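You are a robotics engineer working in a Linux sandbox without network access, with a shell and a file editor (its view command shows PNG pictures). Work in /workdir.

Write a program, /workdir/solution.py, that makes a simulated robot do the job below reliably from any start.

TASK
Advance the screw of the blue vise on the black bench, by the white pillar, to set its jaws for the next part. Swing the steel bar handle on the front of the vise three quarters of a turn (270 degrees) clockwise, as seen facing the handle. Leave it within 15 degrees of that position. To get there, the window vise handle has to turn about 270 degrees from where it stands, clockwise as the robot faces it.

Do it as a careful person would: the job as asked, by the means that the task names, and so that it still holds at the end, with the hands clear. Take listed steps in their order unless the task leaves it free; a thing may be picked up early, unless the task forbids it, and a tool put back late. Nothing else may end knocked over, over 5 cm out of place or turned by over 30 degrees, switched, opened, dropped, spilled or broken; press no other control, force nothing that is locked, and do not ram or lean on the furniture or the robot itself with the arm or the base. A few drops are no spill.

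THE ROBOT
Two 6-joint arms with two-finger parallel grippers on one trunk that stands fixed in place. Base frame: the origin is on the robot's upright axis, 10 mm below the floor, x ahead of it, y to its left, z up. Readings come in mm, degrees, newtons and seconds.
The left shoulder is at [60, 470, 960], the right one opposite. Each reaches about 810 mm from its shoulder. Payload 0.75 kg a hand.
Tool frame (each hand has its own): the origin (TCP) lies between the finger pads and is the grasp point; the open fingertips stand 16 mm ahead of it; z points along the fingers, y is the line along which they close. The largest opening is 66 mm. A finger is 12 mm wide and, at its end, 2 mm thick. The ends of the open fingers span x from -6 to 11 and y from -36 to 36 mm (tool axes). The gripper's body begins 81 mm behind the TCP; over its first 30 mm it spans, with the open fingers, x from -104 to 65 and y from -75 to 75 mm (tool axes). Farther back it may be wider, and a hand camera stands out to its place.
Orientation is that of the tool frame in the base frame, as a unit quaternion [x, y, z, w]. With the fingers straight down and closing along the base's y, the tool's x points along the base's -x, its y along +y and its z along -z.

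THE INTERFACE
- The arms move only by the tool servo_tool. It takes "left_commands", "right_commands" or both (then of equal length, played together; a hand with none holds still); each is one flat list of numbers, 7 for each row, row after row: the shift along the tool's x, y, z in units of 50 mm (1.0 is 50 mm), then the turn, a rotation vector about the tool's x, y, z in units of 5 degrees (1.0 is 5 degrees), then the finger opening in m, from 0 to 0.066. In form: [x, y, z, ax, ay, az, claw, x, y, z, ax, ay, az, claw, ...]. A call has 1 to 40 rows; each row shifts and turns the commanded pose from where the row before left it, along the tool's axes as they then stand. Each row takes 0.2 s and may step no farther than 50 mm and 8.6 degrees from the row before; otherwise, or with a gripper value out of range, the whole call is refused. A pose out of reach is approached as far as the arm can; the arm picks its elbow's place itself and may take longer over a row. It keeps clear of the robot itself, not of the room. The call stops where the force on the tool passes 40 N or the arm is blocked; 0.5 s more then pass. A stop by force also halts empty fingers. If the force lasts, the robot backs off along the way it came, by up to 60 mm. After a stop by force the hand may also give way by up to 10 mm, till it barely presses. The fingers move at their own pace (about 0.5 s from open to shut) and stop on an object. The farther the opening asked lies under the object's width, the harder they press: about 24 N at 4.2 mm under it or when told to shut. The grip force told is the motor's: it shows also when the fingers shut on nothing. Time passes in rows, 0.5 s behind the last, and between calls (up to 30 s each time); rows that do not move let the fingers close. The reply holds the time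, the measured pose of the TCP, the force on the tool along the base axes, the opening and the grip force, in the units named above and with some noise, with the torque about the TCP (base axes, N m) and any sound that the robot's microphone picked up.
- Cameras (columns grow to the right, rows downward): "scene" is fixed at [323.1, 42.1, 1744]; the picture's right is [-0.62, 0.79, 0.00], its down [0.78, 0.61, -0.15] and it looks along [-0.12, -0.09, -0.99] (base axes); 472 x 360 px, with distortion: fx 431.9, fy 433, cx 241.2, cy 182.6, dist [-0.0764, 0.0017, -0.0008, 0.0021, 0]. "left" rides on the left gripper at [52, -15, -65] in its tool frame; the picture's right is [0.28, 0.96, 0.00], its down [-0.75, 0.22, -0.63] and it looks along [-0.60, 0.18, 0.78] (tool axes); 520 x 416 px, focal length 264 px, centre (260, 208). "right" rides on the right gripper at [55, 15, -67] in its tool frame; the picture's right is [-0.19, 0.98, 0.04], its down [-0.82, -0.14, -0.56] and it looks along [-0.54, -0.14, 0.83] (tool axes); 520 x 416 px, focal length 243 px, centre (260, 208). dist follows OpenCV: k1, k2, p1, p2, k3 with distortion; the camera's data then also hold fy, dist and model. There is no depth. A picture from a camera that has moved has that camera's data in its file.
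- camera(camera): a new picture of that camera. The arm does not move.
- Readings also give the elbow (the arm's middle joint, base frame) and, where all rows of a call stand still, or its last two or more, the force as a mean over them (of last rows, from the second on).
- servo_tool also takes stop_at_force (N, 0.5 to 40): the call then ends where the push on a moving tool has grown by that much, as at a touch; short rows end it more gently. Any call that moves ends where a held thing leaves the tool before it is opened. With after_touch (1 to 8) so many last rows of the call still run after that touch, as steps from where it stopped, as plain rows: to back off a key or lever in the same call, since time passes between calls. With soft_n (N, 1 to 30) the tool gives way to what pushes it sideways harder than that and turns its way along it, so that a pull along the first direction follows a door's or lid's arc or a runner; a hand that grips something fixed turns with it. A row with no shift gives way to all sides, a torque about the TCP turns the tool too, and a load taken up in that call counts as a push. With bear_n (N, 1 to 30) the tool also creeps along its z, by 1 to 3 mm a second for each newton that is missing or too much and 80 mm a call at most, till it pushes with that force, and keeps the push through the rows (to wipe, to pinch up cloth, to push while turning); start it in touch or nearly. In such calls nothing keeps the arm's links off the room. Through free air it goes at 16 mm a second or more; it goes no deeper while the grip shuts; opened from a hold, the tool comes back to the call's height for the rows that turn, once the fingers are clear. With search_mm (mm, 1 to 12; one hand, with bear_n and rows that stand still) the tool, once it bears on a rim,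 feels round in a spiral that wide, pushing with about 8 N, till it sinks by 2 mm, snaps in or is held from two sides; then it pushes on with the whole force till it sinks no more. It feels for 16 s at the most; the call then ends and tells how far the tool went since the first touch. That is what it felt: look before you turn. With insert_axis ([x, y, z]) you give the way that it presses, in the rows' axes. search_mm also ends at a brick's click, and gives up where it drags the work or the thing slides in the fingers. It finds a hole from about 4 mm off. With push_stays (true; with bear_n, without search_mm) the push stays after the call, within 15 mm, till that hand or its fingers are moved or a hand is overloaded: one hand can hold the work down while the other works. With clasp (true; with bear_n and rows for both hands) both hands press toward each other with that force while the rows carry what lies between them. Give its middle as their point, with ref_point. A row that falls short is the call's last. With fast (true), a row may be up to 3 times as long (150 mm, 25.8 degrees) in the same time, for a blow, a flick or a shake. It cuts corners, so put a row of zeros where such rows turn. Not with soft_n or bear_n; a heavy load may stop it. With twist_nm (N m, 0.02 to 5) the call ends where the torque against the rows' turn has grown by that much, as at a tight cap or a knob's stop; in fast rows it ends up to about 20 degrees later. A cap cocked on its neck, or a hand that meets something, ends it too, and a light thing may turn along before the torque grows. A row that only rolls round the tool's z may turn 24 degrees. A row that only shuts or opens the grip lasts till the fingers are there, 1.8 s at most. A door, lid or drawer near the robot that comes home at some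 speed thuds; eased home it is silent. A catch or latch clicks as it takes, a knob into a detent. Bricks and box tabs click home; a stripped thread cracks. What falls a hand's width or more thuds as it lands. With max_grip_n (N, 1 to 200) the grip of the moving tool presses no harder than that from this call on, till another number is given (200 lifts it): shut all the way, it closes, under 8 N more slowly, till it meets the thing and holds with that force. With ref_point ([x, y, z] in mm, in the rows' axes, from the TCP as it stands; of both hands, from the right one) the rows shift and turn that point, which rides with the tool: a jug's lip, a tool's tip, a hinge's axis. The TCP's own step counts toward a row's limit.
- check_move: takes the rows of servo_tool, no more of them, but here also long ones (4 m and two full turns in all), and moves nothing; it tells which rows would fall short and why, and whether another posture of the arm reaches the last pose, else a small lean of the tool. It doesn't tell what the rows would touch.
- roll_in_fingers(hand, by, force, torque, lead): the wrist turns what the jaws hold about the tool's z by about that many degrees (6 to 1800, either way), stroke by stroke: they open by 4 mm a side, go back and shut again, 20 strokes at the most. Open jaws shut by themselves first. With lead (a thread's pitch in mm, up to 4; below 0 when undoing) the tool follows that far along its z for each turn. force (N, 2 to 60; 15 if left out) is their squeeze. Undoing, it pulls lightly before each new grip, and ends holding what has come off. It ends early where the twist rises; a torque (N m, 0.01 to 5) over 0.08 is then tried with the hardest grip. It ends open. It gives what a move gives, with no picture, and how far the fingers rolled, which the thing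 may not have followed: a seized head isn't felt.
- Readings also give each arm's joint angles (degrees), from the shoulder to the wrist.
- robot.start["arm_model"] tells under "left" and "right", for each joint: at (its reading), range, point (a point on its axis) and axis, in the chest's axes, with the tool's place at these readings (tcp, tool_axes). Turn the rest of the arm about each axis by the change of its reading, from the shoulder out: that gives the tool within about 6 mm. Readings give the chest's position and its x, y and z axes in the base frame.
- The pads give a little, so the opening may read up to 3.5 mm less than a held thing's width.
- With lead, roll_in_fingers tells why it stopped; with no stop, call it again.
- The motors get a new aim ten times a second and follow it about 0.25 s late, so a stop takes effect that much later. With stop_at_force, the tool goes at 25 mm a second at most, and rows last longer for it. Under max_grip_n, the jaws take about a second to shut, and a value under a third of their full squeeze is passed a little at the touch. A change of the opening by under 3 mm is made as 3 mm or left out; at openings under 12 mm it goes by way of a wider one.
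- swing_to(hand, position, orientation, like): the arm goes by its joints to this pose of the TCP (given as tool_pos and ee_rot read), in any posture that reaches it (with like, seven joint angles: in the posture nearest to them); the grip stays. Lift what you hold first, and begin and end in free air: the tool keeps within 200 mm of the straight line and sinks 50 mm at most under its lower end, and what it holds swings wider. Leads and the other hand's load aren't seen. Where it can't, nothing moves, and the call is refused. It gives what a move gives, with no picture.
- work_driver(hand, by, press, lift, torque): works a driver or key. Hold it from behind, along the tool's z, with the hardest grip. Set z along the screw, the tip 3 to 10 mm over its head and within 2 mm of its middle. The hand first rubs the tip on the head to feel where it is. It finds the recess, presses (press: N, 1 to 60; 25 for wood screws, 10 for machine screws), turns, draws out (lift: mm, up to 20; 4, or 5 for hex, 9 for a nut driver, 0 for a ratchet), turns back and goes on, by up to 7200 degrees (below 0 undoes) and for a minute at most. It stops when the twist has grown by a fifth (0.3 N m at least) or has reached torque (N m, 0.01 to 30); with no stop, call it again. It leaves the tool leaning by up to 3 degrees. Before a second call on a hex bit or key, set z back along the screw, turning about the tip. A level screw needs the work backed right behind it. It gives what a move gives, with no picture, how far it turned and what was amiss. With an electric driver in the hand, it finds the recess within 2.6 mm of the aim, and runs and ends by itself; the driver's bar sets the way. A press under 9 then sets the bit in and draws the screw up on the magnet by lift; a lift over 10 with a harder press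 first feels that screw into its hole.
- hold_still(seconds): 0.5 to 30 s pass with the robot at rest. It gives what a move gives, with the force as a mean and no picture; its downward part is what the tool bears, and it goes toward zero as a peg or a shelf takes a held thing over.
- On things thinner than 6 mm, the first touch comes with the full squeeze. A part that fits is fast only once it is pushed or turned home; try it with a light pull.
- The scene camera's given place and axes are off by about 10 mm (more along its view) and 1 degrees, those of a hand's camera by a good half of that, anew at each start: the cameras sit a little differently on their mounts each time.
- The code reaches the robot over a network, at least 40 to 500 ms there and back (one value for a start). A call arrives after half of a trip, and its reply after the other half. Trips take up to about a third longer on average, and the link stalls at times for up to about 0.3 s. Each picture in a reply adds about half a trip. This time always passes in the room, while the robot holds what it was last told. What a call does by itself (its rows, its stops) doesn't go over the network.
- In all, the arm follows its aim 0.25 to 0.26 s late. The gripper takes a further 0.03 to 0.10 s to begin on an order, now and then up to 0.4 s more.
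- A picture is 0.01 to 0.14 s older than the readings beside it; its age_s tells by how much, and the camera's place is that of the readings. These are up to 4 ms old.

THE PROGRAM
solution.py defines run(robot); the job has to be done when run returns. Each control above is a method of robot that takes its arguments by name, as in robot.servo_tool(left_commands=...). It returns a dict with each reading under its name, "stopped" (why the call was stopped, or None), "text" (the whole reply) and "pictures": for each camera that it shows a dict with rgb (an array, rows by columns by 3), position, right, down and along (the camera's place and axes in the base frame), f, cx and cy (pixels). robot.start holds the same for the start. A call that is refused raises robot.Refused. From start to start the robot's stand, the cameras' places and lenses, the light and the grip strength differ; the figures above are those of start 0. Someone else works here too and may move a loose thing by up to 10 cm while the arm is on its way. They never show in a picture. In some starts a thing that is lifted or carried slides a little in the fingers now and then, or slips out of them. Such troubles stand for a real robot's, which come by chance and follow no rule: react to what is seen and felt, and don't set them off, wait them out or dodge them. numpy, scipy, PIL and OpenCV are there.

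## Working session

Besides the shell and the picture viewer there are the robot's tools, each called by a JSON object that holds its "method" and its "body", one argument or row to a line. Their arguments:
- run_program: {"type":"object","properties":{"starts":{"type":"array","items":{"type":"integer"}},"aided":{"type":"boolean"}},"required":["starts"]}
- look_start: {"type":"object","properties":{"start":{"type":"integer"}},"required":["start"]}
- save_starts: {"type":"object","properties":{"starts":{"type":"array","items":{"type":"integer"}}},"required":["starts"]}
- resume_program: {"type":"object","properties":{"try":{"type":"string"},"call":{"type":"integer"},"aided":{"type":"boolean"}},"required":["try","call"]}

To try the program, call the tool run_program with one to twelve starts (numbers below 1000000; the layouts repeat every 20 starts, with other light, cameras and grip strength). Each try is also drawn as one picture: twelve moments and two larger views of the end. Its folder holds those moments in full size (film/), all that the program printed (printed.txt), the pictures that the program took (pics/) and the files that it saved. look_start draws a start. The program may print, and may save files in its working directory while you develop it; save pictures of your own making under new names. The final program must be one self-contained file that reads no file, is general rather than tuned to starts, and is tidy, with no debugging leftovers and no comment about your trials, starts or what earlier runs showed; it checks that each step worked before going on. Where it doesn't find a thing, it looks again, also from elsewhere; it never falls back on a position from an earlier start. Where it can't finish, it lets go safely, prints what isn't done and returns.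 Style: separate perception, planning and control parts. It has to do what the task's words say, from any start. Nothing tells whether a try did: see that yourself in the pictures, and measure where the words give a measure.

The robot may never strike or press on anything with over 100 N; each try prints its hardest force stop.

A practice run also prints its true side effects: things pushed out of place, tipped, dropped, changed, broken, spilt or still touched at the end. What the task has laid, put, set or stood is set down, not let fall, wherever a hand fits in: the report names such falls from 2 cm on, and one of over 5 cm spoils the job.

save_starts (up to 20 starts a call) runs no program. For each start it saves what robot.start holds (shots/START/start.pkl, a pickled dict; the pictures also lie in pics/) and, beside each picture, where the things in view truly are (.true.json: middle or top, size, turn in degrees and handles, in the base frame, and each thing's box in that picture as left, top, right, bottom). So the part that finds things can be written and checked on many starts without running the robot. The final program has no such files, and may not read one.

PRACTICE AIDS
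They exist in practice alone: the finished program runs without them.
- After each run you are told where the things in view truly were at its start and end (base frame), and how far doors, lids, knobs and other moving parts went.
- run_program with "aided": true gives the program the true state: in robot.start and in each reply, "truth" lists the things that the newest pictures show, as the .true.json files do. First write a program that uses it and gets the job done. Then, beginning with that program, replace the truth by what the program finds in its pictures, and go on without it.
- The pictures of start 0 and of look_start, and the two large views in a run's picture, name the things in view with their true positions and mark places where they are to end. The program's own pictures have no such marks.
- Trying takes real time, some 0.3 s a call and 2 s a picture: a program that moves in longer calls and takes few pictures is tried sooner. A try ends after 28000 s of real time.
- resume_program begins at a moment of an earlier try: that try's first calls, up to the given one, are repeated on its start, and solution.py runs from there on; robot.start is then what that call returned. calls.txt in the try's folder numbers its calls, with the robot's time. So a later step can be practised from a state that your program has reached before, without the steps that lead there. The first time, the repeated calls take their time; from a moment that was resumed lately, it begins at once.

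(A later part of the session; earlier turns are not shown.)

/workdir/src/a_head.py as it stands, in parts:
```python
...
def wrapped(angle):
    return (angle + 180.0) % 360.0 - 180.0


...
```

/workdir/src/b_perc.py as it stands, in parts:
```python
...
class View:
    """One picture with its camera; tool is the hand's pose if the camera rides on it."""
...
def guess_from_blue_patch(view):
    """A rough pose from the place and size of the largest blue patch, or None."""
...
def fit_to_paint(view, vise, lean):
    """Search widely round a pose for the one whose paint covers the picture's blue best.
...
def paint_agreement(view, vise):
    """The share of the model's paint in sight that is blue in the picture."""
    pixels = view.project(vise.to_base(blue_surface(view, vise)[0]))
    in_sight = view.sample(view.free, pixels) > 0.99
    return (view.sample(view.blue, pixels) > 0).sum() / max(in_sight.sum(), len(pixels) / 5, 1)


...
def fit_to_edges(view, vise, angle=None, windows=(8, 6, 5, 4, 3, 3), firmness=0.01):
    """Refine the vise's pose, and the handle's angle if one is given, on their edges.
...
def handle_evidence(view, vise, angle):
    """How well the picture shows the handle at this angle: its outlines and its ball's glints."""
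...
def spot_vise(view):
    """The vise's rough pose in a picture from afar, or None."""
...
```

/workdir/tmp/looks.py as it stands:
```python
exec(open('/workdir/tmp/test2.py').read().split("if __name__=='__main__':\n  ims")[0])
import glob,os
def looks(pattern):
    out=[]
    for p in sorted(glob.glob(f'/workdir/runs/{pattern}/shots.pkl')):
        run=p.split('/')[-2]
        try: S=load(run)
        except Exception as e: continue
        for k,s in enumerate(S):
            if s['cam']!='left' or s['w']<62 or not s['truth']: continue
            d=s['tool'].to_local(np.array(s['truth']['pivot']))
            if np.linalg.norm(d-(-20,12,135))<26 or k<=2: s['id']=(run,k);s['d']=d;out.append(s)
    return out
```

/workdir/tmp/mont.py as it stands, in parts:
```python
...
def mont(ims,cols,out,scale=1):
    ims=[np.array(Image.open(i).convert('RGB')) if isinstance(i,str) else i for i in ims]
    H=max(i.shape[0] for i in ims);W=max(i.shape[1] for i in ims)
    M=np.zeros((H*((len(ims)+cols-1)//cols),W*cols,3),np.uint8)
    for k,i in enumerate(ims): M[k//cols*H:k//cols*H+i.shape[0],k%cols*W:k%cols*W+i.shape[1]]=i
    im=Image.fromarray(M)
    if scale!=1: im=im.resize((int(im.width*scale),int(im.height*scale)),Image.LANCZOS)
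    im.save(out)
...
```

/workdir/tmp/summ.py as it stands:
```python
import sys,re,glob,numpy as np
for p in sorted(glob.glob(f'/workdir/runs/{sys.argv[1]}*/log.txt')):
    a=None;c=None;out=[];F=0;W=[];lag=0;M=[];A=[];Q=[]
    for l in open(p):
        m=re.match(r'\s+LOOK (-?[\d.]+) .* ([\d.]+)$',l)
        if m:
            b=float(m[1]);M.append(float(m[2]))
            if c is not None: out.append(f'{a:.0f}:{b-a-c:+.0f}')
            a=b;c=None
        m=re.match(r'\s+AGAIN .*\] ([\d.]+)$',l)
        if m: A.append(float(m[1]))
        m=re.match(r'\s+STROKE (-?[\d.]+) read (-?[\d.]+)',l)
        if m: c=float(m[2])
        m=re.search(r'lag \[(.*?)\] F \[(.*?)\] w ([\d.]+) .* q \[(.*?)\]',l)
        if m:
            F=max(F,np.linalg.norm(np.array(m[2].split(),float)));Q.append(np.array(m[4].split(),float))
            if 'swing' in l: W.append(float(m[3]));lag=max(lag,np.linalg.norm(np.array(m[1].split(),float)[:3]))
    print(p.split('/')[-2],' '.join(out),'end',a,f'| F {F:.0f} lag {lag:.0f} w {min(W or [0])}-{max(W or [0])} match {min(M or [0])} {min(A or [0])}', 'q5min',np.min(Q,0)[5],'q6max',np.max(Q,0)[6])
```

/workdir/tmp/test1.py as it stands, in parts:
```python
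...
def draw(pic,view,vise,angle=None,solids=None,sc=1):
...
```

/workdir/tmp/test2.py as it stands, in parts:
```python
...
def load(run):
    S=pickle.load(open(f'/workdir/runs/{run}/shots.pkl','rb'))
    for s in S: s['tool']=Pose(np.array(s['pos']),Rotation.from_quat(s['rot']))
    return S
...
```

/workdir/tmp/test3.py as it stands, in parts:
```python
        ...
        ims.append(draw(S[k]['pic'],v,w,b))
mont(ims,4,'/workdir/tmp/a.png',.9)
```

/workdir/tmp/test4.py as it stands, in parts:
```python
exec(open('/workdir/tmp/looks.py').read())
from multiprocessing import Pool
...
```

{"method": "run_program", "body": {
  "starts": [4,7,100,101,102,103,105,106,108,110,111,112]
}}

```text
start 4: the program ran to its end; ended at 131 s after 87 calls; force stops 0; side effects: none; picture: runs/009_start4/film.png
truly, at the start (base frame, mm): window vise handle middle [442.0, 145.0, 974.0], turned to 0.0 degrees (shut 0.0, open 3600.0); window vise jaw middle [505.0, 158.0, 1003.0], slid to 0.0 (shut 0.0, open 50.0); combination wrench middle [659.0, -187.0, 912.0], turned 34.0 degrees; combination wrench middle [608.0, -355.0, 913.0], turned 46.0 degrees
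truly, at the end (base frame, mm): window vise handle middle [446.0, 158.0, 988.0], turned to 273.5 degrees (shut 0.0, open 3600.0); window vise jaw middle [508.0, 158.0, 1003.0], slid to 3.8 (shut 0.0, open 50.0); combination wrench middle [608.0, -355.0, 913.0], turned 46.0 degrees
truly, parts that move: window vise handle turns from 0 (shut) to 3600 (open) degrees: 0 at the start, 0 to 273.5 on the way, 273.5 at the end; window vise jaw slides from 0 (shut) to 50 (open) mm: 0 at the start, 0 to 3.8 on the way, 3.8 at the end
The handle has turned 46 of 270 degrees.
The handle has turned 84 of 270 degrees.
The handle has turned 125 of 270 degrees.
The handle has turned 169 of 270 degrees.
The handle has turned 219 of 270 degrees.
The handle has turned 273 of 270 degrees.
Done: the handle stands 273 degrees clockwise of where it was.

start 7: the program ran to its end; ended at 136 s after 90 calls; force stops 0; side effects: none; picture: runs/009_start7/film.png
truly, at the start (base frame, mm): window vise handle middle [383.0, 158.0, 962.0], turned to 0.0 degrees (shut 0.0, open 3600.0); window vise jaw middle [444.0, 178.0, 991.0], slid to 0.0 (shut 0.0, open 50.0); combination wrench middle [620.0, -28.0, 901.0], turned 2.0 degrees; combination wrench middle [653.0, -174.0, 900.0], turned 62.0 degrees
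truly, at the end (base frame, mm): window vise handle middle [385.0, 173.0, 975.0], turned to 267.4 degrees (shut 0.0, open 3600.0); window vise jaw middle [447.0, 179.0, 991.0], slid to 3.7 (shut 0.0, open 50.0); combination wrench middle [601.0, -410.0, 900.0], turned 39.0 degrees
truly, parts that move: window vise handle turns from 0 (shut) to 3600 (open) degrees: 0 at the start, 0 to 267.4 on the way, 267.4 at the end; window vise jaw slides from 0 (shut) to 50 (open) mm: 0 at the start, 0 to 3.7 on the way, 3.7 at the end
LOOK NONE 1
The handle has turned 60 of 270 degrees.
The handle has turned 104 of 270 degrees.
The handle has turned 153 of 270 degrees.
The handle has turned 191 of 270 degrees.
The handle has turned 230 of 270 degrees.
The handle has turned 267 of 270 degrees.
Done: the handle stands 267 degrees clockwise of where it was.

start 100: the program ran to its end; ended at 154 s after 88 calls; force stops 0; side effects: none; picture: runs/009_start100/film.png
truly, at the start (base frame, mm): window vise handle middle [390.0, 100.0, 975.0], turned to 0.0 degrees (shut 0.0, open 3600.0); window vise jaw middle [454.0, 108.0, 1004.0], slid to 0.0 (shut 0.0, open 50.0); combination wrench middle [579.0, -134.0, 914.0], turned -12.0 degrees; combination wrench middle [537.0, -321.0, 913.0], turned -10.0 degrees
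truly, at the end (base frame, mm): window vise handle middle [395.0, 115.0, 989.0], turned to 265.8 degrees (shut 0.0, open 3600.0); window vise jaw middle [457.0, 108.0, 1004.0], slid to 3.7 (shut 0.0, open 50.0); combination wrench middle [537.0, -321.0, 913.0], turned -10.0 degrees; combination wrench middle [556.0, -492.0, 914.0], turned -13.0 degrees; combination wrench middle [579.0, -134.0, 914.0], turned -12.0 degrees
truly, parts that move: window vise handle turns from 0 (shut) to 3600 (open) degrees: 0 at the start, 0 to 265.8 on the way, 265.8 at the end; window vise jaw slides from 0 (shut) to 50 (open) mm: 0 at the start, 0 to 3.7 on the way, 3.7 at the end
The handle has turned 50 of 270 degrees.
The handle has turned 106 of 270 degrees.
The handle has turned 162 of 270 degrees.
The handle has turned 213 of 270 degrees.
The handle has turned 245 of 270 degrees.
The handle has turned 265 of 270 degrees.
Done: the handle stands 265 degrees clockwise of where it was.

start 101: the program ran to its end; ended at 151 s after 87 calls; force stops 0; side effects: none; picture: runs/009_start101/film.png
truly, at the start (base frame, mm): window vise handle middle [392.0, 88.0, 959.0], turned to 0.0 degrees (shut 0.0, open 3600.0); window vise jaw middle [456.0, 99.0, 988.0], slid to 0.0 (shut 0.0, open 50.0); combination wrench middle [600.0, -131.0, 898.0], turned -7.0 degrees; combination wrench middle [623.0, -268.0, 897.0], turned 36.0 degrees; combination wrench middle [580.0, -430.0, 898.0], turned -17.0 degrees
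truly, at the end (base frame, mm): window vise handle middle [397.0, 101.0, 973.0], turned to 271.7 degrees (shut 0.0, open 3600.0); window vise jaw middle [459.0, 99.0, 988.0], slid to 3.8 (shut 0.0, open 50.0); combination wrench middle [580.0, -430.0, 898.0], turned -17.0 degrees; combination wrench middle [623.0, -268.0, 897.0], turned 36.0 degrees
truly, parts that move: window vise handle turns from 0 (shut) to 3600 (open) degrees: 0 at the start, 0 to 271.7 on the way, 271.7 at the end; window vise jaw slides from 0 (shut) to 50 (open) mm: 0 at the start, 0 to 3.8 on the way, 3.8 at the end
The handle has turned 53 of 270 degrees.
The handle has turned 101 of 270 degrees.
The handle has turned 140 of 270 degrees.
The handle has turned 174 of 270 degrees.
The handle has turned 219 of 270 degrees.
The handle has turned 271 of 270 degrees.
Done: the handle stands 271 degrees clockwise of where it was.

start 102: the program ran to its end; ended at 138 s after 86 calls; force stops 0; side effects: none; picture: runs/009_start102/film.png
truly, at the start (base frame, mm): window vise handle middle [396.0, 104.0, 969.0], turned to 0.0 degrees (shut 0.0, open 3600.0); window vise jaw middle [458.0, 121.0, 998.0], slid to 0.0 (shut 0.0, open 50.0); combination wrench middle [603.0, -237.0, 907.0], turned 19.0 degrees; combination wrench middle [613.0, -140.0, 908.0], turned 19.0 degrees; combination wrench middle [614.0, -397.0, 908.0], turned 4.0 degrees
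truly, at the end (base frame, mm): window vise handle middle [400.0, 119.0, 983.0], turned to 265.5 degrees (shut 0.0, open 3600.0); window vise jaw middle [462.0, 121.0, 998.0], slid to 3.7 (shut 0.0, open 50.0); combination wrench middle [603.0, -237.0, 907.0], turned 19.0 degrees; combination wrench middle [614.0, -397.0, 908.0], turned 4.0 degrees
truly, parts that move: window vise handle turns from 0 (shut) to 3600 (open) degrees: 0 at the start, 0 to 265.5 on the way, 265.5 at the end; window vise jaw slides from 0 (shut) to 50 (open) mm: 0 at the start, 0 to 3.7 on the way, 3.7 at the end
The handle has turned 52 of 270 degrees.
The handle has turned 99 of 270 degrees.
The handle has turned 138 of 270 degrees.
The handle has turned 180 of 270 degrees.
The handle has turned 222 of 270 degrees.
The handle has turned 266 of 270 degrees.
Done: the handle stands 266 degrees clockwise of where it was.

start 103: the program ran to its end; ended at 124 s after 88 calls; force stops 0; side effects: none; picture: runs/009_start103/film.png
truly, at the start (base frame, mm): window vise handle middle [456.0, 98.0, 973.0], turned to 0.0 degrees (shut 0.0, open 3600.0); window vise jaw middle [518.0, 117.0, 1003.0], slid to 0.0 (shut 0.0, open 50.0)
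truly, at the end (base frame, mm): window vise handle middle [459.0, 112.0, 987.0], turned to 272.8 degrees (shut 0.0, open 3600.0); window vise jaw middle [521.0, 117.0, 1003.0], slid to 3.8 (shut 0.0, open 50.0)
truly, parts that move: window vise handle turns from 0 (shut) to 3600 (open) degrees: 0 at the start, 0 to 272.8 on the way, 272.8 at the end; window vise jaw slides from 0 (shut) to 50 (open) mm: 0 at the start, 0 to 3.8 on the way, 3.8 at the end
The handle has turned 45 of 270 degrees.
The handle has turned 83 of 270 degrees.
The handle has turned 129 of 270 degrees.
The handle has turned 175 of 270 degrees.
The handle has turned 214 of 270 degrees.
The handle has turned 270 of 270 degrees.
Done: the handle stands 270 degrees clockwise of where it was.

start 105: the program ran to its end; ended at 120 s after 75 calls; force stops 0; side effects: none; picture: runs/009_start105/film.png
truly, at the start (base frame, mm): window vise handle middle [370.0, 148.0, 973.0], turned to 0.0 degrees (shut 0.0, open 3600.0); window vise jaw middle [432.0, 165.0, 1003.0], slid to 0.0 (shut 0.0, open 50.0); combination wrench middle [624.0, -64.0, 913.0], turned 5.0 degrees; combination wrench middle [610.0, -235.0, 912.0], turned 0.0 degrees; oily rag middle [733.0, 100.0, 922.0], its own corners [[639.0, 101.0, 909.0], [750.0, 137.0, 909.0], [859.0, 90.0, 909.0], [699.0, -6.0, 909.0]], 53% lying open
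truly, at the end (base frame, mm): window vise handle middle [373.0, 161.0, 987.0], turned to 273.5 degrees (shut 0.0, open 3600.0); window vise jaw middle [436.0, 166.0, 1003.0], slid to 3.8 (shut 0.0, open 50.0); combination wrench middle [610.0, -235.0, 912.0], turned 0.0 degrees; combination wrench middle [621.0, -358.0, 912.0], turned -6.0 degrees; socket middle [630.0, -446.0, 926.0], turned 61.0 degrees
truly, parts that move: window vise handle turns from 0 (shut) to 3600 (open) degrees: 0 at the start, 0 to 273.5 on the way, 273.5 at the end; window vise jaw slides from 0 (shut) to 50 (open) mm: 0 at the start, 0 to 3.8 on the way, 3.8 at the end
The handle has turned 51 of 270 degrees.
The handle has turned 109 of 270 degrees.
The handle has turned 165 of 270 degrees.
The handle has turned 218 of 270 degrees.
The handle has turned 273 of 270 degrees.
Done: the handle stands 273 degrees clockwise of where it was.

start 106: the program ran to its end; ended at 102 s after 72 calls; force stops 0; side effects: none; picture: runs/009_start106/film.png
truly, at the start (base frame, mm): window vise handle middle [450.0, 102.0, 962.0], turned to 0.0 degrees (shut 0.0, open 3600.0); window vise jaw middle [511.0, 120.0, 992.0], slid to 0.0 (shut 0.0, open 50.0); combination wrench middle [681.0, -274.0, 901.0], turned 1.0 degrees; combination wrench middle [698.0, -121.0, 902.0], turned -7.0 degrees; combination wrench middle [664.0, -449.0, 901.0], turned 51.0 degrees
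truly, at the end (base frame, mm): window vise handle middle [452.0, 115.0, 976.0], turned to 271.5 degrees (shut 0.0, open 3600.0); window vise jaw middle [515.0, 120.0, 992.0], slid to 3.8 (shut 0.0, open 50.0)
truly, parts that move: window vise handle turns from 0 (shut) to 3600 (open) degrees: 0 at the start, 0 to 271.5 on the way, 271.5 at the end; window vise jaw slides from 0 (shut) to 50 (open) mm: 0 at the start, 0 to 3.8 on the way, 3.8 at the end
The handle has turned 49 of 270 degrees.
The handle has turned 105 of 270 degrees.
The handle has turned 160 of 270 degrees.
The handle has turned 216 of 270 degrees.
The handle has turned 269 of 270 degrees.
Done: the handle stands 269 degrees clockwise of where it was.

start 108: the program ran to its end; ended at 137 s after 90 calls; force stops 0; side effects: none; picture: runs/009_start108/film.png
truly, at the start (base frame, mm): window vise handle middle [405.0, 139.0, 957.0], turned to 0.0 degrees (shut 0.0, open 3600.0); window vise jaw middle [466.0, 159.0, 987.0], slid to 0.0 (shut 0.0, open 50.0); combination wrench middle [647.0, -172.0, 895.0], turned 16.0 degrees; combination wrench middle [643.0, -47.0, 896.0], turned 2.0 degrees
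truly, at the end (base frame, mm): window vise handle middle [407.0, 153.0, 971.0], turned to 270.1 degrees (shut 0.0, open 3600.0); window vise jaw middle [469.0, 159.0, 987.0], slid to 3.8 (shut 0.0, open 50.0)
truly, parts that move: window vise handle turns from 0 (shut) to 3600 (open) degrees: 0 at the start, 0 to 270.1 on the way, 270.1 at the end; window vise jaw slides from 0 (shut) to 50 (open) mm: 0 at the start, 0 to 3.8 on the way, 3.8 at the end
The handle has turned 52 of 270 degrees.
The handle has turned 97 of 270 degrees.
The handle has turned 136 of 270 degrees.
The handle has turned 176 of 270 degrees.
The handle has turned 222 of 270 degrees.
The handle has turned 271 of 270 degrees.
Done: the handle stands 271 degrees clockwise of where it was.

start 110: the program ran to its end; ended at 126 s after 85 calls; force stops 0; side effects: none; picture: runs/009_start110/film.png
truly, at the start (base frame, mm): window vise handle middle [387.0, 63.0, 963.0], turned to 0.0 degrees (shut 0.0, open 3600.0); window vise jaw middle [451.0, 74.0, 993.0], slid to 0.0 (shut 0.0, open 50.0); combination wrench middle [554.0, -297.0, 901.0], turned 57.0 degrees; combination wrench middle [594.0, -157.0, 902.0], turned -7.0 degrees; combination wrench middle [547.0, -470.0, 902.0], turned -14.0 degrees
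truly, at the end (base frame, mm): window vise handle middle [392.0, 76.0, 977.0], turned to 274.7 degrees (shut 0.0, open 3600.0); window vise jaw middle [454.0, 74.0, 993.0], slid to 3.8 (shut 0.0, open 50.0); combination wrench middle [554.0, -297.0, 901.0], turned 57.0 degrees; combination wrench middle [547.0, -470.0, 902.0], turned -14.0 degrees
truly, parts that move: window vise handle turns from 0 (shut) to 3600 (open) degrees: 0 at the start, 0 to 274.7 on the way, 274.7 at the end; window vise jaw slides from 0 (shut) to 50 (open) mm: 0 at the start, 0 to 3.8 on the way, 3.8 at the end
The handle has turned 53 of 270 degrees.
The handle has turned 103 of 270 degrees.
The handle has turned 154 of 270 degrees.
The handle has turned 190 of 270 degrees.
The handle has turned 231 of 270 degrees.
The handle has turned 274 of 270 degrees.
Done: the handle stands 274 degrees clockwise of where it was.

start 111: the program ran to its end; ended at 121 s after 87 calls; force stops 0; side effects: none; picture: runs/009_start111/film.png
truly, at the start (base frame, mm): window vise handle middle [449.0, 127.0, 962.0], turned to 0.0 degrees (shut 0.0, open 3600.0); window vise jaw middle [511.0, 144.0, 992.0], slid to 0.0 (shut 0.0, open 50.0); combination wrench middle [633.0, -264.0, 901.0], turned 47.0 degrees; combination wrench middle [623.0, -393.0, 901.0], turned 48.0 degrees; combination wrench middle [687.0, -67.0, 902.0], turned 1.0 degrees
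truly, at the end (base frame, mm): window vise handle middle [452.0, 142.0, 976.0], turned to 265.8 degrees (shut 0.0, open 3600.0); window vise jaw middle [515.0, 144.0, 992.0], slid to 3.7 (shut 0.0, open 50.0); combination wrench middle [623.0, -393.0, 901.0], turned 48.0 degrees; combination wrench middle [633.0, -264.0, 901.0], turned 47.0 degrees
truly, parts that move: window vise handle turns from 0 (shut) to 3600 (open) degrees: 0 at the start, 0 to 278.2 on the way, 265.8 at the end; window vise jaw slides from 0 (shut) to 50 (open) mm: 0 at the start, 0 to 3.9 on the way, 3.7 at the end
The handle has turned 51 of 270 degrees.
The handle has turned 111 of 270 degrees.
The handle has turned 166 of 270 degrees.
The handle has turned 217 of 270 degrees.
The handle has turned 276 of 270 degrees.
The handle has turned 265 of 270 degrees.
Done: the handle stands 265 degrees clockwise of where it was.

start 112: the program ran to its end; ended at 142 s after 75 calls; force stops 0; side effects: none; picture: runs/009_start112/film.png
truly, at the start (base frame, mm): window vise handle middle [428.0, 155.0, 958.0], turned to 0.0 degrees (shut 0.0, open 3600.0); window vise jaw middle [491.0, 170.0, 987.0], slid to 0.0 (shut 0.0, open 50.0); combination wrench middle [658.0, -165.0, 896.0], turned -10.0 degrees; combination wrench middle [659.0, -73.0, 897.0], turned 5.0 degrees
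truly, at the end (base frame, mm): window vise handle middle [432.0, 169.0, 971.0], turned to 271.1 degrees (shut 0.0, open 3600.0); window vise jaw middle [494.0, 170.0, 987.0], slid to 3.8 (shut 0.0, open 50.0)
truly, parts that move: window vise handle turns from 0 (shut) to 3600 (open) degrees: 0 at the start, 0 to 271.1 on the way, 271.1 at the end; window vise jaw slides from 0 (shut) to 50 (open) mm: 0 at the start, 0 to 3.8 on the way, 3.8 at the end
The handle has turned 52 of 270 degrees.
The handle has turned 113 of 270 degrees.
The handle has turned 164 of 270 degrees.
The handle has turned 220 of 270 degrees.
The handle has turned 271 of 270 degrees.
Done: the handle stands 271 degrees clockwise of where it was.
```

```bash
cd /workdir && python3 tmp/summ.py 009; grep -h SIDE runs/009_start*/log.txt | awk '{printf "%s ",$2}'; echo; head -14 runs/009_start7/log.txt | cut -c1-160; cat > tmp/held.py <<'EOF'
exec(open('/workdir/tmp/looks.py').read())
ims=[]
for p in sorted(glob.glob(f'/workdir/runs/{sys.argv[1]}*/shots.pkl')):
    run=p.split('/')[-2];S=load(run)
    H=[s for s in S if s.get('kind')=='held'][:6]
    for k in range(6):
        if k<len(H):
            im=(255*(H[k]['pic']['rgb']/255.)**.5).astype(np.uint8)[20:320,110:420].copy();cv2.putText(im,run[4:],(5,18),0,.6,(255,255,0),1)
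        else: im=np.zeros((300,310,3),np.uint8)
        ims.append(im)
mont(ims,12,'/workdir/tmp/a.png',.53)
EOF
python3 tmp/held.py 009
cat > tmp/t5.py <<'EOF'
exec(open('/workdir/tmp/looks.py').read())
S=load('009_start7');sp=spot_vise(View(S[0]['pic']));print(sp.position,sp.rotation.as_rotvec(degrees=True))
ims=[]
for k in (1,2):
  view=View(S[k]['pic'],S[k]['tool'])
  guesses = [guess for guess in (sp, guess_from_blue_patch(view)) if guess is not None]
  guesses += [fit_to_paint(view, guess, lean=4.0) for guess in guesses]
  for g in guesses:
    f=fit_to_edges(view, fit_to_edges(view, g).vise)
    A=np.arange(-180,180,2.);sc=np.array([handle_evidence(view,f.vise,x) for x in A]);b=A[sc.argmax()]
    print(f.vise.position,f.vise.rotation.as_rotvec(degrees=True),round(f.match,2),round(paint_agreement(view,f.vise),2),b,sc.max().round(2),sc[abs(wrapped(A-b))>20].max().round(2))
    ims.append(draw(S[k]['pic'],view,f.vise,b))
mont(ims,4,'/workdir/tmp/b.png',.9)
EOF
python3 tmp/t5.py
```

```text
009_start100 1:-3 51:+0 106:+5 163:+1 213:+7 246:-4 end 265.9 | F 22 lag 10 w 16.6-17.6 match 0.7 0.64 q5min 33.0 q6max 128.0
009_start101 1:+3 54:-2 102:-0 141:-4 175:+0 220:+1 end 271.7 | F 23 lag 7 w 14.4-17.0 match 0.68 0.6 q5min 38.0 q6max 132.0
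009_start102 -1:+2 52:-6 99:-2 138:+0 179:+2 222:-6 end 265.9 | F 30 lag 8 w 17.2-17.8 match 0.74 0.66 q5min 43.0 q6max 129.0
009_start103 1:-3 48:-7 86:-1 132:+2 178:-3 217:+1 end 273.1 | F 35 lag 9 w 16.1-17.4 match 0.73 0.6 q5min 38.0 q6max 125.0
009_start105 0:-4 51:+2 108:+5 165:+4 218:+3 end 272.6 | F 26 lag 6 w 13.9-15.5 match 0.77 0.72 q5min 42.0 q6max 134.0
009_start106 0:+0 51:-1 108:+3 163:+2 218:-2 end 271.6 | F 33 lag 6 w 16.9-17.8 match 0.78 0.72 q5min 39.0 q6max 129.0
009_start108 -2:+2 51:-6 96:-4 135:-6 175:-0 221:+1 end 270.5 | F 25 lag 11 w 16.8-17.7 match 0.71 0.6 q5min 44.0 q6max 136.0
009_start110 1:+0 53:+0 104:+1 154:+0 190:+2 231:+5 end 274.6 | F 25 lag 7 w 14.7-16.3 match 0.81 0.73 q5min 40.0 q6max 124.0
009_start111 0:+0 52:+6 112:+7 167:+5 218:+8 278:-3 end 266.4 | F 27 lag 14 w 15.2-17.8 match 0.71 0.65 q5min 37.0 q6max 123.0
009_start112 1:-2 52:+12 113:+0 164:+4 220:+2 end 271.4 | F 24 lag 6 w 15.1-17.5 match 0.75 0.68 q5min 34.0 q6max 137.0
009_start4 1:-4 47:-5 85:-4 126:-1 170:+3 220:+4 end 274.0 | F 23 lag 4 w 13.8-15.3 match 0.72 0.63 q5min 29.0 q6max 129.0
009_start7 3:+0 61:-3 106:-4 154:-0 193:-1 231:-4 end 267.9 | F 21 lag 9 w 14.6-16.1 match 0.72 0.63 q5min 46.0 q6max 144.0
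0.0 0.4 0.2 -3.0 -3.0 0.5 0.0 -0.5 0.4 0.6 1.7 1.7 0.0 -0.2 3.1 4.3 4.2 4.4 0.0 0.8 4.8 5.7 4.7 4.4 0.0 0.4 -0.5 -3.7 -3.9 0.0 0.3 0.9 -0.7 -0.8 0.0 -0.2 3.4 6.1 8.4 8.3 0.0 -0.1 -0.2 -1.0 -1.0 -0.5 0.0 0.1 -3.7 -7.4 -7.5 -3.5 0.0 0.2 -7.2 -7.4 -7.6 0.0 0.5 3.4 5.9 6.3 6.4 0.0 -0.2 1.9 4.5 4.6 4.2 
   2.8 move_to/run 11 lag [ 2.8  2.5 -0.5  0.2  0.  -0.1] F [8.6 8.3 8.4] w 66.0 0.1 q [ 38 -20   0  99   0 101  38] 
   5.1 move_to/run 8 lag [ 3.1 -2.7 -1.6 -0.3 -0.1 -0.1] F [ 8.9 -7.6  6.9] w 66.0 0.1 q [ 38 -20   0 100   0 101  38] 
   7.7 move_to/find_vise 4 lag [-2.8  1.6  0.1  0.3  0.5  0.2] F [ 6.5 -9.7  7.5] w 66.0 0.1 q [ 59 -23   0 108 -17  86  59] 
   LOOK NONE 1
  10.9 move_to/find_vise 5 lag [-2.   6.3  2.1 -0.3 -0.4  0. ] F [-1.8 11.8 -7.3] w 66.0 0.1 q [ 81 -14   0 108 -45  80  87] 
   LOOK -0.4 true None [380.4 161.2 964.3] [-3.6 -6.4  5.7] 0.86
  14.9 move_to/read_handle 8 lag [ 2.6 -2.   0.8 -0.2 -0.1 -0.2] F [-1.  17.9 -2.8] w 66.0 0.1 q [ 84  29   0  84 -58 102  78] 
   LOOK 0.0 true None [371.  161.2 960.8] [-3.7 -4.2  3.4] 0.76
  19.3 move_to/read_handle 10 lag [-0.6 -4.4 -5.8  1.4 -0.3  0.6] F [  0.8 -15.3   0.1] w 66.0 0.2 q [ 86  -2   0 122 -66  69 130] 
   LOOK 2.7 true None [372.  157.  962.2] [-3.7 -0.7  7. ] 0.72
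  22.4 move_to/take_grip 3 lag [-2.3  4.4  7.  -1.3 -0.3 -0.6] F [-3.8 13.5 -1.9] w 66.0 0.1 q [ 80   3   0 112 -61  63 124] 
  23.3 move_to/take_grip 1 lag [-0.2 -1.1  0.   0.   0.1 -0.2] F [-1.9 14.3 -2.3] w 66.0 0.1 q [ 80   5   0 110 -60  64 123] 
  24.6 move_to/take_grip 3 lag [ 0.3 -0.1  2.4 -0.2  0.3  0.3] F [-2.8  3.4  5.1] w 66.0 0.1 q [ 76   8   0 110 -62  59 124] 
   AGAIN [-1.8  3.2 -0.8  0.6 -0.4 -0.3] 0.69
[ 379.8  267.6 -556.4] [ -0.  -0. -20.]
[ 379.8  267.6 -556.4] [ -0.  -0. -20.] 0.0 0.0 -180.0 0.0 0.0
[408.9 211.7 968.5] [-4.8  0.1 -5.8] 0.45 0.87 28.0 0.18 0.18
[ 355.   270.  -530.6] [  2.8  -0.9 -23.2] 0.0 0.0 -180.0 0.0 0.0
[438.  261.2 958.8] [-19.1  -1.4 -73.9] 0.52 0.89 -162.0 0.27 0.23
[ 379.8  267.6 -556.4] [ -0.  -0. -20.] 0.0 0.0 -180.0 0.0 0.0
[382.9 161.1 962.6] [-3.7 -8.5  5.8] 0.86 0.85 0.0 1.28 0.56
[ 340.3  246.2 -363.7] [ -0.6   2.3 -24.3] 0.0 0.0 -180.0 0.0 0.0
[376.7 160.5 969.8] [-3.  -0.5  7.5] 0.85 0.88 -2.0 1.09 0.45
```

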